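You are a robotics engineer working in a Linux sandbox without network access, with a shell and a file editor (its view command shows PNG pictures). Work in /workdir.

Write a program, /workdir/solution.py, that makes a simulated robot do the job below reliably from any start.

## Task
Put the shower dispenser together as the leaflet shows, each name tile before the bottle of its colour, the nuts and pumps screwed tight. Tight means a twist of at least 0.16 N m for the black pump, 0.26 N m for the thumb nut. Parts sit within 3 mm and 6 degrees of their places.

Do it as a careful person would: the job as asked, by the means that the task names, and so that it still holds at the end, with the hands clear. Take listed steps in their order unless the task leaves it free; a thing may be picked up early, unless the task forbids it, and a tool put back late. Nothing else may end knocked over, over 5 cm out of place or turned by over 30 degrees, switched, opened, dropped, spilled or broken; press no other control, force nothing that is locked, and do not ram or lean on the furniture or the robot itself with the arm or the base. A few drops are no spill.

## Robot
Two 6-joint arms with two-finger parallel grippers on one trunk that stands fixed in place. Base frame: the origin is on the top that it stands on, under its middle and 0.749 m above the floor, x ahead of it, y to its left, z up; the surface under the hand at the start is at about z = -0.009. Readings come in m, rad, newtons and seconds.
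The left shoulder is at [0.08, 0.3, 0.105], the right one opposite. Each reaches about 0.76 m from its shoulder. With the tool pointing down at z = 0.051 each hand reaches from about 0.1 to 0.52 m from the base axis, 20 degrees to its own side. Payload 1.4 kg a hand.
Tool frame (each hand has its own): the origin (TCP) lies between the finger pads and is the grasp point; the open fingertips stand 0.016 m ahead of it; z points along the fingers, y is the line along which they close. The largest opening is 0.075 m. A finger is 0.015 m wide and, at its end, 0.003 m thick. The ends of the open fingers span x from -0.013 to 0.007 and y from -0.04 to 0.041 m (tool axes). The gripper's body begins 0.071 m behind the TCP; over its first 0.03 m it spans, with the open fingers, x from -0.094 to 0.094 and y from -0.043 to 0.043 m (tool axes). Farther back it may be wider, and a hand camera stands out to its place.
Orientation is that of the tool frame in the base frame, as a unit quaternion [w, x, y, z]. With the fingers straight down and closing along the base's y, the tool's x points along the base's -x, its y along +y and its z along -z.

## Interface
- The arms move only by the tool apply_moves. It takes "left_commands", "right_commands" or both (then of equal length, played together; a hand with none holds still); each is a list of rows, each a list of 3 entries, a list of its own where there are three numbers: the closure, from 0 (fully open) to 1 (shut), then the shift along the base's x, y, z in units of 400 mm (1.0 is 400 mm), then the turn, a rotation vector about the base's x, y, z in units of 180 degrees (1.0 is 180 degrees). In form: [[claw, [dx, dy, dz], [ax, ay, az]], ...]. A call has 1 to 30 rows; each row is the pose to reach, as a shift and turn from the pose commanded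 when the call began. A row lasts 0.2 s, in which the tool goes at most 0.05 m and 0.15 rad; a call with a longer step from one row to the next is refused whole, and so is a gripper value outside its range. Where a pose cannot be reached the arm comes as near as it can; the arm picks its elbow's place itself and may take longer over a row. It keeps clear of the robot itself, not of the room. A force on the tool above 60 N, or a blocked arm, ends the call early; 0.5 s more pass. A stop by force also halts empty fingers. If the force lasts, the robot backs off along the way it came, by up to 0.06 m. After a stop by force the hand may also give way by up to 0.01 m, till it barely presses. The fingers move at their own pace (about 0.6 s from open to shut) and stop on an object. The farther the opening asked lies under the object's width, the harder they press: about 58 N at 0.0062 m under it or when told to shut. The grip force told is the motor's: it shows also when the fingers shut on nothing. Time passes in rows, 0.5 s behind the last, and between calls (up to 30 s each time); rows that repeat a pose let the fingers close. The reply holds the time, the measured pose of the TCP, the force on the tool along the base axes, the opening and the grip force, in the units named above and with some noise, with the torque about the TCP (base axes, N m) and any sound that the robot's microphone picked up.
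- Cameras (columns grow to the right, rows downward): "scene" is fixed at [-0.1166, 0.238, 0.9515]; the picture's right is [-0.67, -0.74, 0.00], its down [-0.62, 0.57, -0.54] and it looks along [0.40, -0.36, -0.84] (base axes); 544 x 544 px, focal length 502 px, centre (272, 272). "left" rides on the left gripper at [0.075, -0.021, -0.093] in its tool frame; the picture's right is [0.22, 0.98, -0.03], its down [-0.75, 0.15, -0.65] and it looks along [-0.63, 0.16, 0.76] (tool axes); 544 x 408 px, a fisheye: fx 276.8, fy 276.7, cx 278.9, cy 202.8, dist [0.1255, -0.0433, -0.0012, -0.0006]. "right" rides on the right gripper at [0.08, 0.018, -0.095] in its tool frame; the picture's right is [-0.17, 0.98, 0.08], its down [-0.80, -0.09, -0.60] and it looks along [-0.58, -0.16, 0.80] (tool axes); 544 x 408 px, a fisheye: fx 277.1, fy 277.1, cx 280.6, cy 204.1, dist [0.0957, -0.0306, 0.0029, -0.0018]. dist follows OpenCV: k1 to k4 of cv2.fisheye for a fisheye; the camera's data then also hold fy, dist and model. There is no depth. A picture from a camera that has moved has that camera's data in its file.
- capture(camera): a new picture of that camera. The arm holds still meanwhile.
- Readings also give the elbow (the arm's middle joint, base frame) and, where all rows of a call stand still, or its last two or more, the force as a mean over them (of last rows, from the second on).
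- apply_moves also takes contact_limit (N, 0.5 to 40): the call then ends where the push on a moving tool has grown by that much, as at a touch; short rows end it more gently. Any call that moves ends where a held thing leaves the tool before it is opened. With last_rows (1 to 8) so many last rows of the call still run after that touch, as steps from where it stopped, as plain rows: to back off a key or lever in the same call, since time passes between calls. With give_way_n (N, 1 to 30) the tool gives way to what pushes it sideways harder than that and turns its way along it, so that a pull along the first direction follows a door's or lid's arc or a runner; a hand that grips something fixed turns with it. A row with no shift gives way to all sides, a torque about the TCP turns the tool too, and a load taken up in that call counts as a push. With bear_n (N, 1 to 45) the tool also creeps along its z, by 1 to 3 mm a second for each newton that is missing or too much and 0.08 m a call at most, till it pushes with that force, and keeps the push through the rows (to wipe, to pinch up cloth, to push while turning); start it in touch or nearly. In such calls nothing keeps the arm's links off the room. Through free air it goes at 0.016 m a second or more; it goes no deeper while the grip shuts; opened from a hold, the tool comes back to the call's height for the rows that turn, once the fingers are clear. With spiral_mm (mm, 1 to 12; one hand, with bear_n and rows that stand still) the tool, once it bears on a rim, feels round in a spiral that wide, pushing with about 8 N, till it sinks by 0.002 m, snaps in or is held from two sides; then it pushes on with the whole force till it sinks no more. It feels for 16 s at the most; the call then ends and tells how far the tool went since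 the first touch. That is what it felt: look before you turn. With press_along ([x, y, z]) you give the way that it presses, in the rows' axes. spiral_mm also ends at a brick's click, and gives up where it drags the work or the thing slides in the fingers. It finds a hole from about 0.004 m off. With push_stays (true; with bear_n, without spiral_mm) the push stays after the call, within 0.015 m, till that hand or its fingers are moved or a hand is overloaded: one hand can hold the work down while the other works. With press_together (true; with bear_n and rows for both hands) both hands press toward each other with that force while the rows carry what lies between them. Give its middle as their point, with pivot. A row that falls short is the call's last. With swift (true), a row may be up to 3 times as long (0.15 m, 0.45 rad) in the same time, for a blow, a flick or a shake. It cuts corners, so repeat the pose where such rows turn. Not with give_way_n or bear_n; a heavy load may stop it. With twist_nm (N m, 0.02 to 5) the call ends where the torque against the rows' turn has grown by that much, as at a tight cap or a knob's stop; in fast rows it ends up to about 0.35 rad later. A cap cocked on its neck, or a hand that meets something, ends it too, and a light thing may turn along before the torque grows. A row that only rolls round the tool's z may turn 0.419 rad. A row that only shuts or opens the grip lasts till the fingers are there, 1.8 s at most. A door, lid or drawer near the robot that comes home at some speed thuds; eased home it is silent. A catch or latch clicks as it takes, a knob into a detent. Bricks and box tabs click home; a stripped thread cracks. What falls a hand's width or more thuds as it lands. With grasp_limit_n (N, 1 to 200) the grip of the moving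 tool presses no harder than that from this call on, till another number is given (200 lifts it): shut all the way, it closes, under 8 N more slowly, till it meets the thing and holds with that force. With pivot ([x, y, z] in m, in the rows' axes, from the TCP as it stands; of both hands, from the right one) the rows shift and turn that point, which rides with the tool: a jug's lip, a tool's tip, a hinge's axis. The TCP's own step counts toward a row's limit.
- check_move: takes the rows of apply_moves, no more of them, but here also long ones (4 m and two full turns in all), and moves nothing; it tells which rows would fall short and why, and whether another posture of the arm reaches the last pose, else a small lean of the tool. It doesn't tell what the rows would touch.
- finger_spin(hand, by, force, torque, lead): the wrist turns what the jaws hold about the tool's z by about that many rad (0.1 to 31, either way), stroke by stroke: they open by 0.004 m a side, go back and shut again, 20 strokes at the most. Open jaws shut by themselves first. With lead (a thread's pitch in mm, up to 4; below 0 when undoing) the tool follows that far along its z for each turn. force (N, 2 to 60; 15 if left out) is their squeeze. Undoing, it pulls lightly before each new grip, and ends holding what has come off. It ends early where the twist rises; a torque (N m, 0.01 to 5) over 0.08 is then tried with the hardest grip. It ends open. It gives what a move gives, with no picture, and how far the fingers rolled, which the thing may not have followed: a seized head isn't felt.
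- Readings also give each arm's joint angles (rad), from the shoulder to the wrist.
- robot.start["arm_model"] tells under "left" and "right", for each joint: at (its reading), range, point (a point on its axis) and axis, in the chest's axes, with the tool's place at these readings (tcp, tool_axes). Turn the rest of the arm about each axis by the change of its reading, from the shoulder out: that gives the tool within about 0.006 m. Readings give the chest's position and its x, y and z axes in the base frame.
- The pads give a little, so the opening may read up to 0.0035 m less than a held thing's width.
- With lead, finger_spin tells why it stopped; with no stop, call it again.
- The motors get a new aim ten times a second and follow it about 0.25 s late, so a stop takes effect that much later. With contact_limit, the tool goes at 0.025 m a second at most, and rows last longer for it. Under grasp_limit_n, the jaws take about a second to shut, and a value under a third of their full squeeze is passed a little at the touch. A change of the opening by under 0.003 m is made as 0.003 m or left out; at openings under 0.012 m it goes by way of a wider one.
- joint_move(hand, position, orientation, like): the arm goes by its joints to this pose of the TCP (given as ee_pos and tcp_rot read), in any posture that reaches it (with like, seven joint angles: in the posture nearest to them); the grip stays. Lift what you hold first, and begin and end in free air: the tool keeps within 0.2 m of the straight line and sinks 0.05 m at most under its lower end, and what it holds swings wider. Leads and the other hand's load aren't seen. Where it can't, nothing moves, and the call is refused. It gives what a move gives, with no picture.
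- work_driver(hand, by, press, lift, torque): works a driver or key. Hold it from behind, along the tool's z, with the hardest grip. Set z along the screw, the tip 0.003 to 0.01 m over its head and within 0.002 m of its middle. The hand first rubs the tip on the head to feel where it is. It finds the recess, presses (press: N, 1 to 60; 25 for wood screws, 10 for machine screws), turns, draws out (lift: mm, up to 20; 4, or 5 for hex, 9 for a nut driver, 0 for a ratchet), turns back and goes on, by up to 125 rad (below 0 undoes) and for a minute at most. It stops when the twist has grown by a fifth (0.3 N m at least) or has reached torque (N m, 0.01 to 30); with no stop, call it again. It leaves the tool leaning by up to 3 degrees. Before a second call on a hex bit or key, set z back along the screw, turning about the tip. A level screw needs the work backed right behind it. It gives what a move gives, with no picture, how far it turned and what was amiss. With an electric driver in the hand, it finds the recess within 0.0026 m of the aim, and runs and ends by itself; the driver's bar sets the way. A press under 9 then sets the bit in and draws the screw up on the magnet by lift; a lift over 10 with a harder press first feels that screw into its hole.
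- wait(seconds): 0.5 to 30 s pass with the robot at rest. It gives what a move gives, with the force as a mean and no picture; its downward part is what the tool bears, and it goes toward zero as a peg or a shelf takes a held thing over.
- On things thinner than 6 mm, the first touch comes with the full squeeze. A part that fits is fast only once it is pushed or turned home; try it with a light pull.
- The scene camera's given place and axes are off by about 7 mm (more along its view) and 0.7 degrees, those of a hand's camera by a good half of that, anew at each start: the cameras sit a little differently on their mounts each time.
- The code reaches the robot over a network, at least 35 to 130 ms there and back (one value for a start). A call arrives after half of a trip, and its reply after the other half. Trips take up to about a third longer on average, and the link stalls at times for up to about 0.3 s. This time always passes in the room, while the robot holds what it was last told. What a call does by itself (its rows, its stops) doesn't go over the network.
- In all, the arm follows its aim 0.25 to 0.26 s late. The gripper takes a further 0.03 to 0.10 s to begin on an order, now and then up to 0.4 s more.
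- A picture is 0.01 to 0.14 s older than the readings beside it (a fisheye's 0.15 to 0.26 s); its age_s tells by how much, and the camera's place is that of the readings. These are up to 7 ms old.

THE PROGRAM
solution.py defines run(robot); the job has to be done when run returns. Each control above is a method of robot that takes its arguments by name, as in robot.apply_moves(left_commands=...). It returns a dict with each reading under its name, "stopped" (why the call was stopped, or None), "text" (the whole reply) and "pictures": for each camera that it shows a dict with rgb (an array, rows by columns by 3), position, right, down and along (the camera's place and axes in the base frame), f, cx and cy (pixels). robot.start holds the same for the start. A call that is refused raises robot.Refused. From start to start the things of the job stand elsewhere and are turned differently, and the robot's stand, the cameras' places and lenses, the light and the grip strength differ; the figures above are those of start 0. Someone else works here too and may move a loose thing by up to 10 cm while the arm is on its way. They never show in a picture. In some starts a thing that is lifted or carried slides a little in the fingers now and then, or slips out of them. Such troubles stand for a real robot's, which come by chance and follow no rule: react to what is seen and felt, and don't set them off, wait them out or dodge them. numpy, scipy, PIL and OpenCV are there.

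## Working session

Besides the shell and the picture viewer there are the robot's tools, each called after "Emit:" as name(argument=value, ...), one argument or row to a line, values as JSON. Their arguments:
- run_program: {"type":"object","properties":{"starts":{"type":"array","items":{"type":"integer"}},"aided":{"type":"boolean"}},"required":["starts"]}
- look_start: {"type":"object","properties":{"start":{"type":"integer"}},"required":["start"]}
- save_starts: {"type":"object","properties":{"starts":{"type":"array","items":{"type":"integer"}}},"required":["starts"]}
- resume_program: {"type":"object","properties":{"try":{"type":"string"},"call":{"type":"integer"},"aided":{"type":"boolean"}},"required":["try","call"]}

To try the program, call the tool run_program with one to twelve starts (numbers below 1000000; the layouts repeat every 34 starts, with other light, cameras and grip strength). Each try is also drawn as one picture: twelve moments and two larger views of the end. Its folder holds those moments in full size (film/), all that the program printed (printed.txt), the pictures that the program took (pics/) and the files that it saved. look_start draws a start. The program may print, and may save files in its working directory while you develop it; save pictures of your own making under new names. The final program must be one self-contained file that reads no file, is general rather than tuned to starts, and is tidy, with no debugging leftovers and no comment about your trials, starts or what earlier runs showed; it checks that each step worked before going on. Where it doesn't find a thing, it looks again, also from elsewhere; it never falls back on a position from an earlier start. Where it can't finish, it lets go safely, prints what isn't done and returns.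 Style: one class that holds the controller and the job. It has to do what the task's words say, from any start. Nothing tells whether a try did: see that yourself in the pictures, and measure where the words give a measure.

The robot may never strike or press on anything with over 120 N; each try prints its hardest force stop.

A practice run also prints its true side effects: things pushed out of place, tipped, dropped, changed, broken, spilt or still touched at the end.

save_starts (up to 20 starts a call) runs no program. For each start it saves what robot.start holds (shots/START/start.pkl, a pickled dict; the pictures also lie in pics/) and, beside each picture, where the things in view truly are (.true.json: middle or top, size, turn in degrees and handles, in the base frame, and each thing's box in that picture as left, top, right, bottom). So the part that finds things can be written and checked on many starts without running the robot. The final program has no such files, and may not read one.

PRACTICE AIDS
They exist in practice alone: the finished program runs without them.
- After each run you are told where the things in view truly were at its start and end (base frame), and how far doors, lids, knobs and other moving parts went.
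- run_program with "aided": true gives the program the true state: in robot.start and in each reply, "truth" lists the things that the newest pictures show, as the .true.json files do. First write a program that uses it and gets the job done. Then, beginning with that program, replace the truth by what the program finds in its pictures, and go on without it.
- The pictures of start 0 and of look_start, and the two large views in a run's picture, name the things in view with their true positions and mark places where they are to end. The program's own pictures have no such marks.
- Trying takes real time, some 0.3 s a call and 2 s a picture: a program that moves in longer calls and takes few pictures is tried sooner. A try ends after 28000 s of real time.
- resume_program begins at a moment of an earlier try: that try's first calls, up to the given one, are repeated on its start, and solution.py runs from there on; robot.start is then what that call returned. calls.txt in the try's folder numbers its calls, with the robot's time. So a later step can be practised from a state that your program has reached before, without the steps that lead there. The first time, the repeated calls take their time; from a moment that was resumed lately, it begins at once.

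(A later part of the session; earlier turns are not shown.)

```bash
cd /workdir; cat src/70_handling.py src/80_job.py
```

```text
    # ------------------------------------------------------------ handling

    def take(self, move):
        """Grip the part after a last look at it."""
        arm, part, back = move.arm, move.part, shift(z=-GRIPS[move.part.kind].back)
        self.move, part.inspected = move, False
        if np.isinf(move.cost):
            raise RuntimeError("the %s is out of reach" % part.kind)
        self.open_to(arm, move.width + SPARE)
        self.travel(arm, joint_angles(arm.base, part.pose @ move.grip @ back))
        views = [self.look(arm)]
        if part.seat is not None:
            self.set_stand(self.see_stand(views, False))
            part.pose = self.see_seated(views, part, 0.001)
        elif self.refit(views, part, (0.008, 0.004, 0.002)) < 0.7 * STOCK[part.kind][1]:
            raise RuntimeError("the %s is not where it was" % part.kind)
        move.origin, goal = part.pose, part.pose @ move.grip
        self.settle(arm, goal @ back, 0.002)
        self.glide(arm, goal)
        self.settle(arm, goal)
        if length(gap(arm.tool, goal)[:3]) > 0.005:
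            self.glide(arm, goal @ back)
            raise RuntimeError("something keeps the fingers from the %s" % part.kind)
        slack = gap(invert(move.grip), invert(arm.tool) @ part.pose) * [1, 0, 1, 0, 1, 0]
        arm.part, arm.width, arm.grasp = part, move.width, invert(nudge(invert(move.grip), slack))
        self.open_to(arm, 0)
        self.check_grip(arm)

    def holds(self, arm):
        return -min(0.005, 0.8 * arm.width) < arm.opening - arm.width < 0.003

    def check_grip(self, arm):
        if not self.holds(arm):
            raise RuntimeError("the %s is not in the fingers as it should be" % arm.part.kind)

    def edge_away(self, arm, goal):
        """Glide toward the goal as far as the arm reaches and comes no nearer to anything than it should."""
        q = np.r_[[arm.q], joint_angles(arm.base, between(arm.tool, goal, 0.008))]
        free = self.clearances(arm, q, self.besides(arm.part))
        fine = (self.room(arm, q) > -0.06) & (free > np.minimum(free[0], 0) - 0.004).all(1)
        if fine[1]:
            self.follow(arm, q[1:][np.logical_and.accumulate(fine[1:])])

    def let_go(self, arm):
        part, arm.part = arm.part, None
        self.open_to(arm, max(arm.width, arm.opening) + SPARE)
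        self.edge_away(arm, arm.tool @ shift(z=-GRIPS[part.kind].back))

    def see_held(self, arm, views):
        """Correct the held part's pose in the fingers, also where it has slid or swung between them."""
        self.check_grip(arm)
        part, axes = arm.part, arm.tool[:3, :3]
        steps = np.kron(np.eye(2), axes)
        steps[:3, 3:] = np.cross(axes.T, part.pose[:3, 3] - arm.tool[:3, 3]).T
        wobble = {"bottle": 0.01 * (len(views) > 1), "tile": 0.03}.get(part.kind, 0.01)
        spread = steps * [0.001, 0.0005, 0.001, wobble, 0.02, wobble]
        slides = [(x, 0, z, 0, 0, 0) for x in (0, -4, 4, -8, 8) for z in (0, -4, 4, 8)]
        slides += [(0, 0, 0, 0, swing, 0) for swing in (-12, -8, -4, 4, 8, 12)]
        fits = [fit_outline(views, part.shape, nudge(part.pose, spread @ slide), spread, (0.004, 0.002, 0.001),
                            self.besides(part), 0.02) for slide in slides]
        best = max(fits, key=lambda fit: fit.share - (fit is not fits[0]) * 0.8 / (fit.count + 1) ** 0.5)
        part.pose, arm.grasp = best.pose, invert(best.pose) @ arm.tool
        return best.share

    def put_down(self, arm, spot):
        part = arm.part
        self.travel(arm, joint_angles(arm.base, shift(z=LIFT) @ spot @ arm.grasp))
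        if part.kind != "pump":
            self.see_held(arm, [self.look(arm)])
        self.glide(arm, shift(z=-0.002) @ spot @ arm.grasp, 0.005)
        self.settle(arm, shift(z=-0.002) @ spot @ arm.grasp, 0.002)
        self.let_go(arm)
        part.pose = spot

    def watch(self, arm, level):
        """Bring the other hand's camera to where it sees the held part from the side, down to this level."""
        part, hand, (_, across, ahead, place) = arm.part, hand_of(arm), arm.tool[:3].T
        point, marks = 0.3 * place + 0.7 * apply(part.pose, level * Z)[0], apply(part.pose, part.shape.edges[::9, :3])

        def dislike(ways):
            seen = np.mean([~hidden_by(hand.shape, hand.pose, mark, point + 0.2 * ways, 0.001) for mark in marks], 0)
            return -4 * np.abs(ways @ across) - ways @ ahead - 25 * np.minimum(seen, 0.3)

        _, other, q = self.viewpoint(self.other(arm), point, 0.18 - level / 2, dislike, self.besides(part))
        self.open_to(other, 0.013)
        with contextlib.suppress(RuntimeError):
            self.travel(other, q)

    def sight(self, arm, seat):
        """Look at the held part and the stand together, with the other hand too if that stands by.

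        For a pump, the stand counts as being where its bottle is.
        """
        on_bottle = arm.part.kind == "pump"
        views = [self.look(eye) for eye in (arm, self.other(arm)) if not self.parked(eye)]
        self.set_stand(self.see_stand(views[:1], not on_bottle))
        for view in views[1:]:
            view.pose = self.stand.pose @ invert(self.see_stand([view], not on_bottle)) @ view.pose
        self.see_held(arm, views)
        if on_bottle:
            bottle = min(self.fitted("bottle"), key=lambda bottle: abs(bottle.seat[0, 3] - seat[0, 3]))
            self.set_stand(self.see_seated(views, bottle, 0.0003) @ invert(bottle.seat))

    def height_over(self, arm, seat):
        return (invert(self.stand.pose) @ arm.part.pose - seat)[2, 3]

    def hover(self, arm, aim, level, tolerance):
        """Hold the part where a short dip brings it to the aim, most exactly so at this level of the part.

        What the shoulder alone can make good counts little.
        """
        goal, point = self.stand.pose @ aim @ arm.grasp, apply(invert(arm.grasp), level * Z)[0]
        q = joint_angles(arm.base, goal)
        if not self.room(arm, q) > -0.04:
            raise RuntimeError("the seat is out of reach with this grip")
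        sweep = jacobian(arm.base, q, apply(goal, point)[0])[:3, 1]
        q[1] += (0.002 + 4 * tolerance) / sweep[2]
        weights = np.diag([1, 1, 0.25, 0.02, 0.02, GRIPS[arm.part.kind].lever])
        weights[:2, 2] = -sweep[:2] / sweep[2]
        self.settle(arm, tool_pose(arm.base, q), tolerance, point, weights)

    def peck(self, arm, seat, mouth, level, play):
        """Dip the part at the mouth, each time a little farther aside, until it goes in; says whether it did."""
        inside = max(mouth - 0.004, mouth / 2)
        for n in range(8):
            aside = 0.55 * play * n ** 0.5 * np.exp(2.4j * n)
            self.sight(arm, seat)
            self.hover(arm, shift(aside.real, aside.imag, mouth) @ seat, level, 0.4 * play)
            self.dip(arm, max(self.height_over(arm, seat) - mouth, 0) + 0.004)
            if self.height_over(arm, seat) > mouth - 0.001:
                self.dip(arm, 0.006)
            for _ in range(2):
                before = self.height_over(arm, seat)
                if before > inside - 0.002:
                    self.glide(arm, shift(z=-min(mouth, 0.007) - 0.002) @ arm.tool, 0.003)
                if self.height_over(arm, seat) > before - 0.003:
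                    break
            if self.height_over(arm, seat) < inside + 0.002:
                self.sight(arm, seat)
                if self.height_over(arm, seat) < inside:
                    return True
            top = max(self.height_over(arm, seat), mouth)
            self.glide(arm, self.stand.pose @ shift(z=top + 0.009) @ seat @ arm.grasp, 0.005)
        return False

    def lower(self, arm, seat, height):
        """Lower the part bit by bit to this height over its seat, as long as it follows."""
        before = np.inf
        while height + 0.001 < self.height_over(arm, seat) < before - 0.002:
            before = self.height_over(arm, seat)
            self.glide(arm, self.stand.pose @ shift(z=max(before - 0.016, height)) @ seat @ arm.grasp, 0.005)

    def insert(self, arm, seat, watched):
        """Aim the part by sight and work it down into its seat; says whether it got there."""
        for n, (mouth, level, play) in enumerate(self.scale * np.array(GRIPS[arm.part.kind].mouths)):
            if n:
                self.park(self.other(arm))
                self.lower(arm, seat, mouth + 0.006)
                if self.height_over(arm, seat) > mouth + 0.015:
                    return False
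            if watched:
                self.watch(arm, level)
            if not n:
                self.sight(arm, seat)
                self.hover(arm, shift(z=mouth) @ seat, level, 0.0012)
            if not self.peck(arm, seat, mouth, level, play):
                return False
        self.lower(arm, seat, -0.002)
        return self.height_over(arm, seat) < 0.005 and length(gap(self.stand.pose @ seat, arm.part.pose)[:2]) < 0.005

    def withdraw(self, arm, seat):
        """Raise the held part out of its seat; says whether it is clear of it."""
        for _ in range(4):
            depth = rise_of(arm.part, self.scale) - self.height_over(arm, seat)
            if depth < 0.005 or length(gap(self.stand.pose @ seat, arm.part.pose)[:2]) > 0.03:
                return True
            self.edge_away(arm, shift(z=depth + 0.003) @ arm.tool)
        return False

    def fit(self, arm, seat):
        """Carry the held part to its seat, put it in and see that it is there."""
        part, rise = arm.part, shift(z=rise_of(arm.part, self.scale))
        self.travel(arm, joint_angles(arm.base, rise @ self.stand.pose @ seat @ arm.grasp))
        for watched in (part.kind not in ("bottle", "bar"), True, True):
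            if self.insert(arm, seat, watched):
                self.let_go(arm)
                part.seat = upright(seat)
                return self.confirm(part)
            self.withdraw(arm, seat)
        raise RuntimeError("the %s does not go in" % part.kind)

    def fit_at_seat(self, views, part):
        """The best fit of a part that should be in its seat but may have stuck beside the mouth."""
        stuck = turn("z", np.arange(6))[:, :3, 0] * 0.004 + GRIPS[part.kind].mouths[-1][0] * Z
        fits = [fit_outline(views, part.shape, shift(*offset) @ part.pose, flat(0.002, 0.03, up, 0.02),
                            (0.004, 0.003, 0.002), self.besides(part))
                for offsets, up in (([0 * Z], 0.0005), (stuck, 0.003)) for offset in offsets]
        return max(fits, key=lambda fit: fit.share + 0.05 * (fit is fits[0]))

    def confirm(self, part):
        """Check that the part sits in its seat; if it doesn't, it counts as loose again unless it is screwed fast."""
        views = []
        for _ in range(2):
            top = apply(self.stand.pose @ part.seat, part.shape.high * Z)[0]
            views += self.look_at(top, 0.13 + part.shape.radius, 2, part)
            self.set_stand(self.see_stand(views))
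            fit = self.fit_at_seat(views, part)
            miss, part.pose = gap(part.pose, fit.pose), fit.pose
            if fit.share > 0.7 * STOCK[part.kind][1] and length(miss[:3]) < 0.004 and length(miss[3:5]) < 6 * DEG:
                if part.kind == "pump":
                    nozzle = yaw_of(invert(self.stand.pose) @ best_roll(views, part, self.besides(part)))
                    part.seat = shift(*part.seat[:3, 3]) @ turn("z", nozzle)
                return self.set_stand(self.stand.pose)
        if not (part.tight and part.turned):
            part.seat, part.turned = None, 0.0
        raise RuntimeError("the %s does not sit in its place" % part.kind)

    def stroke(self, move):
        """Grip the seated part, turn it clockwise and let go; says whether the twist that it needs was reached."""
        arm, part, thread = move.arm, move.part, THREADS[move.part.kind]
        self.take(move)
        start, axis = arm.tool, shift(*part.pose[:3, 3])
        angles = np.linspace(0, move.angle, int(move.angle / 0.11) + 2)
        aims = joint_angles(arm.base, axis @ turn("z", -angles) @ invert(axis) @ start)
        aims = aims[np.logical_and.accumulate(self.room(arm, aims) > -0.03)]
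        if len(aims) < 2:
            raise RuntimeError("the wrist can't turn the %s from here" % part.kind)
        lead = 0.8 * lead_for(arm, aims[1:], np.tanh(np.diff(aims, axis=0) / 0.0033))
        resisted = self.send(arm, aims[1:] + lead, twist_nm=TWIST_MARGIN * thread.torque)
        turned = (0.5 - yaw_of(arm.tool @ invert(start))) % (2 * np.pi) - 0.5
        shares = np.minimum([part.turned, part.turned + turned], 2 * np.pi * thread.turns) / (2 * np.pi * thread.turns)
        part.seat = part.seat @ self.scaled(0, 0, thread.travel * (shares[0] - shares[1]))
        part.seat = part.seat @ turn("z", -turned * (part.kind == "pump"))
        part.turned += turned
        self.let_go(arm)
        self.set_stand(self.stand.pose)
        return resisted

    def screw(self, part):
        """Turn the seated part until it has run down its thread and has twice resisted with the twist asked for."""
        run_down, resisted = 2 * np.pi * THREADS[part.kind].turns, 0
        move = self.plan_stroke(part)
        for _ in range(60):
            resisted = (resisted + 1) * self.stroke(move)
            if resisted > 1 or part.turned > run_down + 4 * np.pi * (len(part.failures) + 1):
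                break
            if part.kind == "pump":
                move = self.plan_stroke(part)
        part.tight = resisted > 1 and (part.turned > 0.75 * run_down or len(part.failures) > 2)
        self.confirm(part)
        if not part.tight:
            raise RuntimeError("the %s does not come tight as it should" % part.kind)
    # ------------------------------------------------------------ the steps

    def choices(self, kind):
        """The loose parts of this kind, each with the seat that it would go to next."""
        seats = [self.scaled(*place) for place in SEATS[kind]]
        if kind in ("bottle", "tile"):
            by_colour = sorted(self.all_of(kind), key=lambda part: part.redness)
            return [(part, seats[place]) for part, place in zip(by_colour, self.order) if part.seat is None]
        empty = [seat for seat in seats if all(abs(part.seat[0, 3] - seat[0, 3]) > 0.01 for part in self.fitted(kind))]
        return [(part, seat) for part in self.loose(kind) for seat in empty[:1 if len(empty) > 2 else 2]]

    def left_to_do(self, kind):
        return len(SEATS[kind]) - sum(part.tight for part in self.fitted(kind))

    def advance(self, kind):
        """Do the next thing for the parts of this kind."""
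        for part in self.fitted(kind):
            if not part.tight:
                return self.screw(part)
        self.locate(kind)
        move = min((self.plan(part, seat) for part, seat in self.choices(kind)), key=lambda move: move.cost)
        if move.cost > 12 and kind == "nut":
            self.locate("pump")
            for pump, seat in self.choices("pump"):
                if clearance(np.r_[centre_of(move.part), 0.03][None, None], pump)[0] < 0:
                    move = self.plan(pump, seat, True)
                    break
        self.take(move)
        self.glide(move.arm, shift(z=LIFT) @ move.arm.tool)
        if move.spot is None:
            return self.fit(move.arm, move.seat)
        return self.put_down(move.arm, move.spot)

    def free_hands(self):
        """Put down what a hand still carries, or let go of what it grips."""
        for arm in self.arms:
            part = arm.part
            if not part:
                continue
            lifted = length(gap(self.move.origin, part.pose)[:3]) > 0.008
            if part.seat is None and lifted and self.holds(arm) and self.withdraw(arm, self.move.seat):
                spots = np.r_[[self.move.origin], self.free_spots(part, self.move.origin)]
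                costs = self.access(arm, part, spots @ arm.grasp, arm.width, LIFT) + self.random.random(len(spots))
                self.put_down(arm, spots[np.argmin(np.r_[99, costs[1:]])])
            else:
                self.let_go(arm)
                if part.seat is None and lifted:
                    self.things = self.besides(part)

    def complete(self, kind):
        """Fit all parts of this kind, taking up the work anew after each mishap."""
        mishaps, upset = 0, False
        for _ in range(40):
            if not self.left_to_do(kind):
                return
            try:
                if upset:
                    self.free_hands()
                    self.relocate_stand()
                upset, self.move = False, None
                self.advance(kind)
            except (RuntimeError, self.robot.Refused) as mishap:
                print("Mishap:", mishap)
                mishaps, upset = mishaps + (1 if self.move else 4), True
                if self.move:
                    self.move.part.failures.append((self.move.arm, self.move.arm.tool))
                if mishaps > 11:
                    break
        raise RuntimeError("giving up on the %ss" % kind)

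    def run(self):
        """Do the job, leave the hands clear and say what isn't done."""
        steps = [self.take_stock] + [functools.partial(self.complete, kind) for kind in SEATS]
        for stage in (steps, [self.free_hands], *([functools.partial(self.park, arm)] for arm in self.arms)):
            try:
                for step in stage:
                    step()
            except (RuntimeError, self.robot.Refused) as reason:
                print("Stopped:", reason)
        undone = ["%d x %s" % (self.left_to_do(kind), kind) for kind in SEATS if self.left_to_do(kind)]
        print("Not done: " + ", ".join(undone) if undone else "The dispenser is assembled.")


def run(robot):
    DispenserAssembly(robot).run()
```

```bash
cd /workdir; cat dev/harness.py; cat build.py; cat sm.sh lg.sh; cat dev/ed.py
```

```text
from core import *
import traceback
class Rec:
    """robot proxy: counts calls, logs them to log.txt, keeps truth"""
    def __init__(s,r,n=0): s.r=r;s.start=r.start;s.Refused=r.Refused;s.n=n;s.T={};s.f=open('log.txt','a',buffering=1);s.note(r.start);s.clock=0
    def note(s,o):
        for t in o.get('truth') or []:
            for k in list(s.T):
                if k[0]==t['name'] and (t['name'] not in('black pump','thumb nut') or length(np.array(k[1])-t['centre'])<.02):
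                    if length(np.array(k[1])-t['centre'])>.004 and any(w in k[0] for w in('holder','rest','leaflet','stand')): s.log('   MOVED',k[0],k[1],t['centre'],'call',s.n)
                    del s.T[k]
        for t in o.get('truth') or []: s.T[t['name'],tuple(t['centre'])]=t
        if 'truth' in o: s.now=o['truth']
    def log(s,*a): print(*a,file=s.f)
    def __getattr__(s,k):
        def f(**kw):
            if os.path.exists('/workdir/STOP'): raise SystemExit
            s.n+=1
            try: o=getattr(s.r,k)(**kw)
            except s.Refused as e: s.log('   #%d REFUSED'%s.n,k,e);raise
            s.note(o);s.clock=o.get('clock',s.clock)
            x=[l for l in o.get('text','').split('\n') if l and not l.startswith(('left_','right_','clock','chest','left joints','right joints'))]
            x=[l for l in x if k!='capture' and not (l.startswith('Ran ') and len(l)<22) and 'joints allow' not in l and 'torque grew' not in l]
            if x: s.log('   #%d'%s.n,k,' | '.join(x)[:400])
            F=max(length(np.array(o.get(a+'_contact_force',[0.]))) for a in('left','right'))
            if F>14: s.log('   FORCE %.0f call %d'%(F,s.n))
            return o
        return f
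def fmt(g): return '[%s | %s]'%(' '.join('%.1f'%x for x in g[:3]*1e3),' '.join('%.1f'%x for x in g[3:]/DEG))
class Job(DispenserAssembly):
    quick=False
    def log(s,*a): s.robot.log('%d t%.0f'%(s.robot.n,s.robot.clock),*a)
    def save(s,tag,extra=None):
        r=s.robot;s.robot=None;s.reply={k:v for k,v in s.reply.items() if k!='pictures'};s.extra=extra
        pickle.dump((s,r.n,r.T),open('ck_%04d_%s.pkl'%(r.n,tag),'wb'));s.robot=r;s.extra=None
    def shot(s,view,things,tag):
        im=gam(cv2.resize(np.ascontiguousarray(view.rgb[...,::-1]),None,fx=1.5,fy=1.5,interpolation=cv2.INTER_CUBIC))
        for th in things:
            t=outline(view,th.shape,th.pose,s.besides(th))
            for p,a in zip(t.pixels,agreement(t)): cv2.circle(im,tuple(np.round((1.5*p+.25)*4).astype(int)),4,(0,int(255*a),int(255*(1-a))),-1,cv2.LINE_AA,2)
        cv2.imwrite('o_%04d_%s.jpg'%(s.robot.n,tag),im)
    def off(s,th):
        T=[t for t in getattr(s.robot,'now',[]) if KEY[th.kind] in t['name']]
        if not T: return ''
        t=min(T,key=lambda t:length(centre_of(th)[:2]-t['centre'][:2]));return 'true off %.0f tilt %.0f/%.0f'%(1e3*length(centre_of(th)[:2]-t['centre'][:2]),t['tilt'],np.arccos(min(th.pose[2,2],1))/DEG)
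    def refit(s,views,thing,*a,**k):
        p=thing.pose;r=super().refit(views,thing,*a,**k)
        if 0<len(views)<4:
            s.log('refit%d'%len(views),thing.kind,'%.2f'%r,fmt(gap(p,thing.pose)),s.off(thing))
            for i,v in enumerate(views):
                if len(views)==1 or r<.5: s.shot(v,[thing],'refit%d'%i)
        return r
    def see_held(s,arm,views,*a):
        p=arm.part.pose;r=super().see_held(arm,views,*a);T=invert(arm.tool);s.log('held %.2f'%r,fmt(gap(T@p,T@arm.part.pose)))
        for v,tag in zip(views,('held','side')): s.shot(v,[t for t in s.things if t is s.stand or t.seat is not None or t is arm.part],tag)
        return r
    def fit_stand(s,views,*a):
        r=super().fit_stand(views,*a)
        if a[1][0]==.018: return r
        s.log('stand%d %.2f n%d'%(len(views),r.share,r.count),fmt(gap(s.stand.pose,r.pose)),'z %.1f'%(r.pose[2,3]*1e3))
        if r.share<.3 and r.count>60: p=s.stand.pose;s.set_stand(r.pose);s.shot(views[0],[t for t in s.things if t is s.stand or t.seat is not None],'stand');s.set_stand(p)
        return r
    def settle(s,arm,goal,tolerance=.001,point=0*Z,*a):
        n=s.robot.n;P=shift(*point);g=gap(goal@P,arm.tool@P);super().settle(arm,goal,tolerance,point,*a);s.log('settle',s.robot.n-n,fmt(g),'->',fmt(gap(goal@P,arm.tool@P)))
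    def send(s,arm,aims,**k):
        q=arm.q;r=super().send(arm,aims,**k);who=sys._getframe(1).f_code.co_name
        if who=='follow': who=sys._getframe(2).f_code.co_name
        if who in('settle','dip','glide'): pickle.dump((who,arm.name,arm.part.kind if arm.part else '',q,np.array(aims[-2]),np.array(aims[-1]),arm.q,s.sag(arm,q),s.robot.n),open('pulses.pkl','ab'))
        return r
    def over(s,arm,seat,tag,fresh=True):
        if fresh and s.robot.T: s.look(arm)
        s.log(tag,fmt(gap(seat,invert(s.stand.pose)@arm.part.pose)),s.truth(KEY[arm.part.kind],seat))
    def sight(s,arm,seat,*a):
        h=s.height_over(arm,seat)
        super().sight(arm,seat,*a);s.over(arm,seat,'OVER kin %.1f'%(h*1e3),False)
    def hover(s,*a): s.pecks+=1;super().hover(*a)
    pecks=0
    def peck(s,arm,seat,mouth,*a):
        s.pecks=0;r=super().peck(arm,seat,mouth,*a);s.log('PECK',arm.part.kind,'mouth %.1f'%(mouth*1e3),s.pecks,r);return r
    def insert(s,arm,*a):
        r=super().insert(arm,*a)
        if not r: s.log('RETRY',arm.part.kind)
        return r
    def take(s,m,*a):
        s.log('take' if hasattr(m,'angle') else 'TAKE',m.part.kind,m.arm.name,'cost %.1f lean %.0f w%.0f'%(m.cost,np.arctan2(m.grip[2,0],-m.grip[2,2])/DEG,m.width*1e3),m.part.pose[:3,3],'angle %.0f'%(m.angle/DEG) if hasattr(m,'angle') else 'spot %s'%m.spot[:2,3] if m.spot is not None else '')
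        if not hasattr(m,'angle'): s.save('take',m)
        super().take(m,*a);s.log('width %.1f of %.1f'%(m.arm.opening*1e3,m.width*1e3))
    def stroke(s,m):
        r=super().stroke(m);s.log('stroke',m.part.kind,'%.2f'%(m.part.turned/2/np.pi),'RESISTED'*r,s.truth(KEY[m.part.kind],m.part.seat));return r
    def screw(s,part):
        if s.quick and part.kind=='nut':
            m=s.plan_stroke(part);s.stroke(m);s.stroke(m);part.tight=True;return
        super().screw(part);s.log('TIGHT',part.kind,'%.2f'%(part.turned/2/np.pi))
    def confirm(s,part):
        seat=part.seat
        try: super().confirm(part)
        finally: s.log('SEATED' if part.seat is not None else 'UNSEATED',s.truth(KEY[part.kind],seat),'want foot %.0f'%(1e3*(seat[2,3]+part.shape.low[2])))
    patience=3;mishaps=0
    def complete(s,kind):
        s.mishaps=0
        try: super().complete(kind)
        except (TimeoutError,RuntimeError):
            s.log('GIVEUP',kind)
            if kind in('bottle','bar'): raise RuntimeError('gave up')
            s.free_hands()
    def relocate_stand(s):
        s.mishaps+=1
        if s.mishaps>=s.patience: raise TimeoutError
        super().relocate_stand()
    def advance(s,kind):
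        try: super().advance(kind)
        except Exception as e: s.log('MISHAP',kind,e,'@',' '.join(f.name for f in traceback.extract_tb(e.__traceback__) if f.filename.endswith('sol.py')));s.save('mishap');raise
    def free_hands(s):
        try: super().free_hands()
        except Exception as e: s.log('MISHAP free',e);s.save('mishap');raise
    def search(s,views,kind,*a):
        n=s.missing(kind);super().search(views,kind,*a)
        if n and (s.missing(kind) or s.stocked): s.log('SEARCH',kind,len(views),'missing',n,'->',s.missing(kind))
        if n and s.stocked: s.save('search',views)
    stocked=False
    def take_stock(s):
        super().take_stock();s.stocked=True;s.save('stock');s.log('STOCK s=%.3f cpu %.0f'%(s.scale,time.process_time()),s.order,report(s,list(s.robot.T.values())) if s.robot.T else '')
    def run(s):
        try: super().run()
        finally: s.log('END cpu %.0f'%time.process_time(),{k:s.left_to_do(k) for k in SEATS if s.left_to_do(k)});s.save('end')
    def truth(s,name,seat):
        """true pose in the true stand's frame (mm), relative to the seat"""
        T=list(s.robot.T.values());st=[t for t in T if 'stand' in t['name']];N=[t for t in getattr(s.robot,'now',[]) if name in t['name']]
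        if not st or not N: return ''
        st=st[0];S=invert(shift(*st['centre'][:2],st['foot_top_z'][0])@turn('z',st['yaw']*DEG)@shift(*seat[:2,3]));P=lambda t:apply(S,np.array([t['centre']]))[0,:2]
        t=min(N,key=lambda t:length(P(t)));return '%s (%.0f %.0f) foot %.0f yaw %.0f tilt %.0f'%(t['name'].replace('name ',''),*P(t)*1e3,1e3*(t['foot_top_z'][0]-st['foot_top_z'][0]),t['yaw']-st['yaw'],t['tilt'])
def load(ck): return pickle.load(open(sorted(glob.glob('/workdir/runs/'+ck))[0],'rb'))
def begin(robot,ck=None):
    if ck is None: return Job(Rec(robot))
    j,n,T=load(ck);j.robot=Rec(robot,n);j.robot.T=T
    return j
"""python build.py -> dev/sol.py (the final program); `python build.py final` also copies it to solution.py"""
import glob,sys,re
parts=[open(f).read().strip('\n') for f in sorted(glob.glob('/workdir/src/*.py'))]
s=''
for p in parts: s+=('' if not s else '\n\n' if p.startswith('    ') else '\n\n\n')+p
s+='\n';compile(s,'sol','exec')
open('/workdir/dev/sol.py','w').write(s)
if 'final' in sys.argv: open('/workdir/solution.py','w').write(s)
print(s.count('\n'),'lines; long:',[i+1 for i,l in enumerate(s.split('\n')) if len(l)>120])
# sm.sh RUN : one short block per start
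for d in /workdir/runs/$1_start*; do echo "== ${d##*_}: $(grep -h "PECK" $d/log.txt | awk '{printf "%s%s%s ", substr($4,1,1), $7, ($8=="True"?"":"!")}') | $(grep -h TIGHT $d/log.txt | awk '{printf "%s ", $5}') | $(grep -h END $d/log.txt | cut -d' ' -f2,5-)"; grep -h "RETRY\|MISHAP\|MOVED\|GIVEUP\|UNSEATED\|SEARCH\|heard\|stopped" $d/log.txt | cut -c1-140 | head -${2:-8}; done
# lg.sh RUN_startK [from-call] [to-call] [exclude-regex]
awk -v a=${2:-0} -v b=${3:-99999} '{ if ($1+0>0) n=$1+0; if (n>=a && n<=b) print }' /workdir/runs/$1/log.txt | grep -v "${4:-zzzz}" | sed 's/out of reach, approached as far as the arm can//; s/-0\.0\b/0/g; s/\b0\.0\b/0/g' | cut -c1-150
def sub(f,a,b):
    f='/workdir/src/'+f+'.py' if '/' not in f else f
    s=open(f).read();assert s.count(a)==1,(f,a,s.count(a));open(f,'w').write(s.replace(a,b))
def meth(f,name,new):
    """replace a method or function by new text"""
    import re
    f='/workdir/src/'+f+'.py' if '/' not in f else f
    s=open(f).read();m=re.search(r'^( *)def %s\('%name,s,re.M);assert m,name
    e=re.search(r'^ {0,%d}\S'%len(m.group(1)),s[m.end():].split('\n',1)[1],re.M)
    end=len(s) if not e else s.index('\n',m.end())+1+e.start()
    old=s[m.start():end];tail=old[len(old.rstrip('\n')):]
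    open(f,'w').write(s[:m.start()]+(new.strip('\n')+tail if new else '')+s[end:])
```

```bash
cd /workdir; cat dev/t_plan.py dev/worlds.py; cat data/plan_038.txt | tail -n +31
```

```text
from worlds import *
def why(j,part,seat):
    G,W,L=grips_of(part,j.scale)
    return ''.join(' %s %s%s'%(nm,pose[:2,3].round(2),[round(float((j.access(a,part,pose@G,W,rise)+L).min()),0) for a in j.arms]) for nm,pose,rise in(('take',part.pose,LIFT),('fit',j.stand.pose@seat,rise_of(part,j.scale))))
if __name__=='__main__':
  for n in map(int,sys.argv[1:]):
    j,T=world(n);o='%2d'%n;t0=time.time();W=''
    for k in SEATS:
        o+=' |'+k[:3]
        for it in range(8):
            if not j.choices(k): break
            m=min((j.plan(p,s) for p,s in j.choices(k)),key=lambda m:m.cost)
            o+=' %s%.0f%s'%(m.arm.name[0],m.cost,'*'*(m.spot is not None))
            if m.cost>25: W+='\n     '+k+why(j,m.part,[s for p,s in j.choices(k) if p is m.part][0])
            if m.spot is None or np.isinf(m.cost):
                o+='/%.0f'%(np.arccos(min(1,m.seat[2,2]))/DEG)*int(m.seat[2,2]<.9999)+'f'*int(m.width<.01);m.part.seat=upright(m.seat);j.set_stand(j.stand.pose)
                if k in THREADS: s=j.plan_stroke(m.part);o+='(%.0f)'%s.cost
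            else: m.part.pose=m.spot
    print(o,'%.0fs'%(time.time()-t0),W,flush=True)
from harness import *
def path(n,tag='stock'):
    n={7:41}.get(n,n)
    F=sorted(glob.glob('/workdir/runs/0[23][129]_start%d/ck_*%s*'%(n,tag)));return F[-1] if F else None
def fresh(j):
    for a in j.arms:
        a.drag=0.;a.trail=[]
    fx=robot_fixtures(j.arms);T=[]
    for t in j.things:
        if t.kind=='robot': continue
        if t.kind in STOCK or t.kind=='bar rest': t.shape=make_thing(t.kind,None,j.scale).shape
        for k,v in vars(make_thing(t.kind,None)).items():
            if not hasattr(t,k): setattr(t,k,v)
        t.failures=[];T.append(t)
    j.things=fx+T
    return j
class Quiet:
    n=0;clock=0;T={}
    def log(s,*a): pass
def world(n,tag='stock'):
    j,_,T=pickle.load(open(path(n,tag),'rb'));j.__class__=DispenserAssembly;fresh(j)
    for a in j.arms: a.q=PARKED.copy();a.tool=tool_pose(a.base,a.q)
    return j,list(T.values())
if __name__=='__main__':
    for n in range(34):
        j,T=world(n);H=[t for t in T if 'pump holder' in t['name']][0];S=invert(shift(*H['centre'][:2],H['foot_top_z'][0])@turn('z',H['yaw']*DEG))
        print(n,'H%d'%H['tilt'],' '.join('(%.0f %.0f z%.0f-%.0f t%d)'%(*apply(S,np.array([t['centre']]))[0,:2]*1e3,*(np.array(t['foot_top_z'])-H['foot_top_z'][0])*1e3,t['tilt']) for t in T if 'black pump' in t['name']))
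19 |bot l2 l2 l4 |bar l12/2 |nut l3(6) l3(6) |pum r5(7) l5(7) r14* l5(11) |til l3 l12/3f l15/6f 23s 
20 |bot l2 l2 l2 |bar l7 |nut l4(6) r4(6) |pum r5(6) l6(6) r12* r6(13) |til l3 l4 l8* l3 29s 
21 |bot l2 l2 l3 |bar l6 |nut r4(6) l5(6) |pum l5(6) r10* r4(6) r11(8) |til l3 l3 l4 27s 
22 |bot r2 l2 r3 |bar r8 |nut r5(7) r7(6) |pum r5(6) r11* r5(8) r19* r5(13) |til l3 r3 r4 20s 
23 |bot r2 l2 r4 |bar r6 |nut r4(6) r4(6) |pum r5(6) r5(6) r11* r5(6) |til l3 r3 l6 14s 
24 |bot r2 r2 r4 |bar r10/2 |nut r3(6) r4(6) |pum r5(6) r10* r4(6) r10* r4(6) |til r3 r3 r3 21s 
25 |bot l2 l2 l3 |bar l7 |nut l4(7) r4(6) |pum r5(7) l4(6) r20* r4(8) |til l3 l7* r2 l7* l3 21s 
26 |bot r2 r2 l6* r2 |bar r6 |nut r4(6) r4(6) |pum r7(6) r15* r4(6) r29* r5(9) |til r3 r11/3 r14/6f 24s 
     pump take [ 0.4  -0.31][inf, 22.0] fit [ 0.32 -0.23][1.0, 2.0]
27 |bot l2 l3 l4 |bar l7 |nut l3(6) r3(6) |pum l4(8) r5(6) r6(6) |til l6 l7* l2 l8* l3 15s 
```

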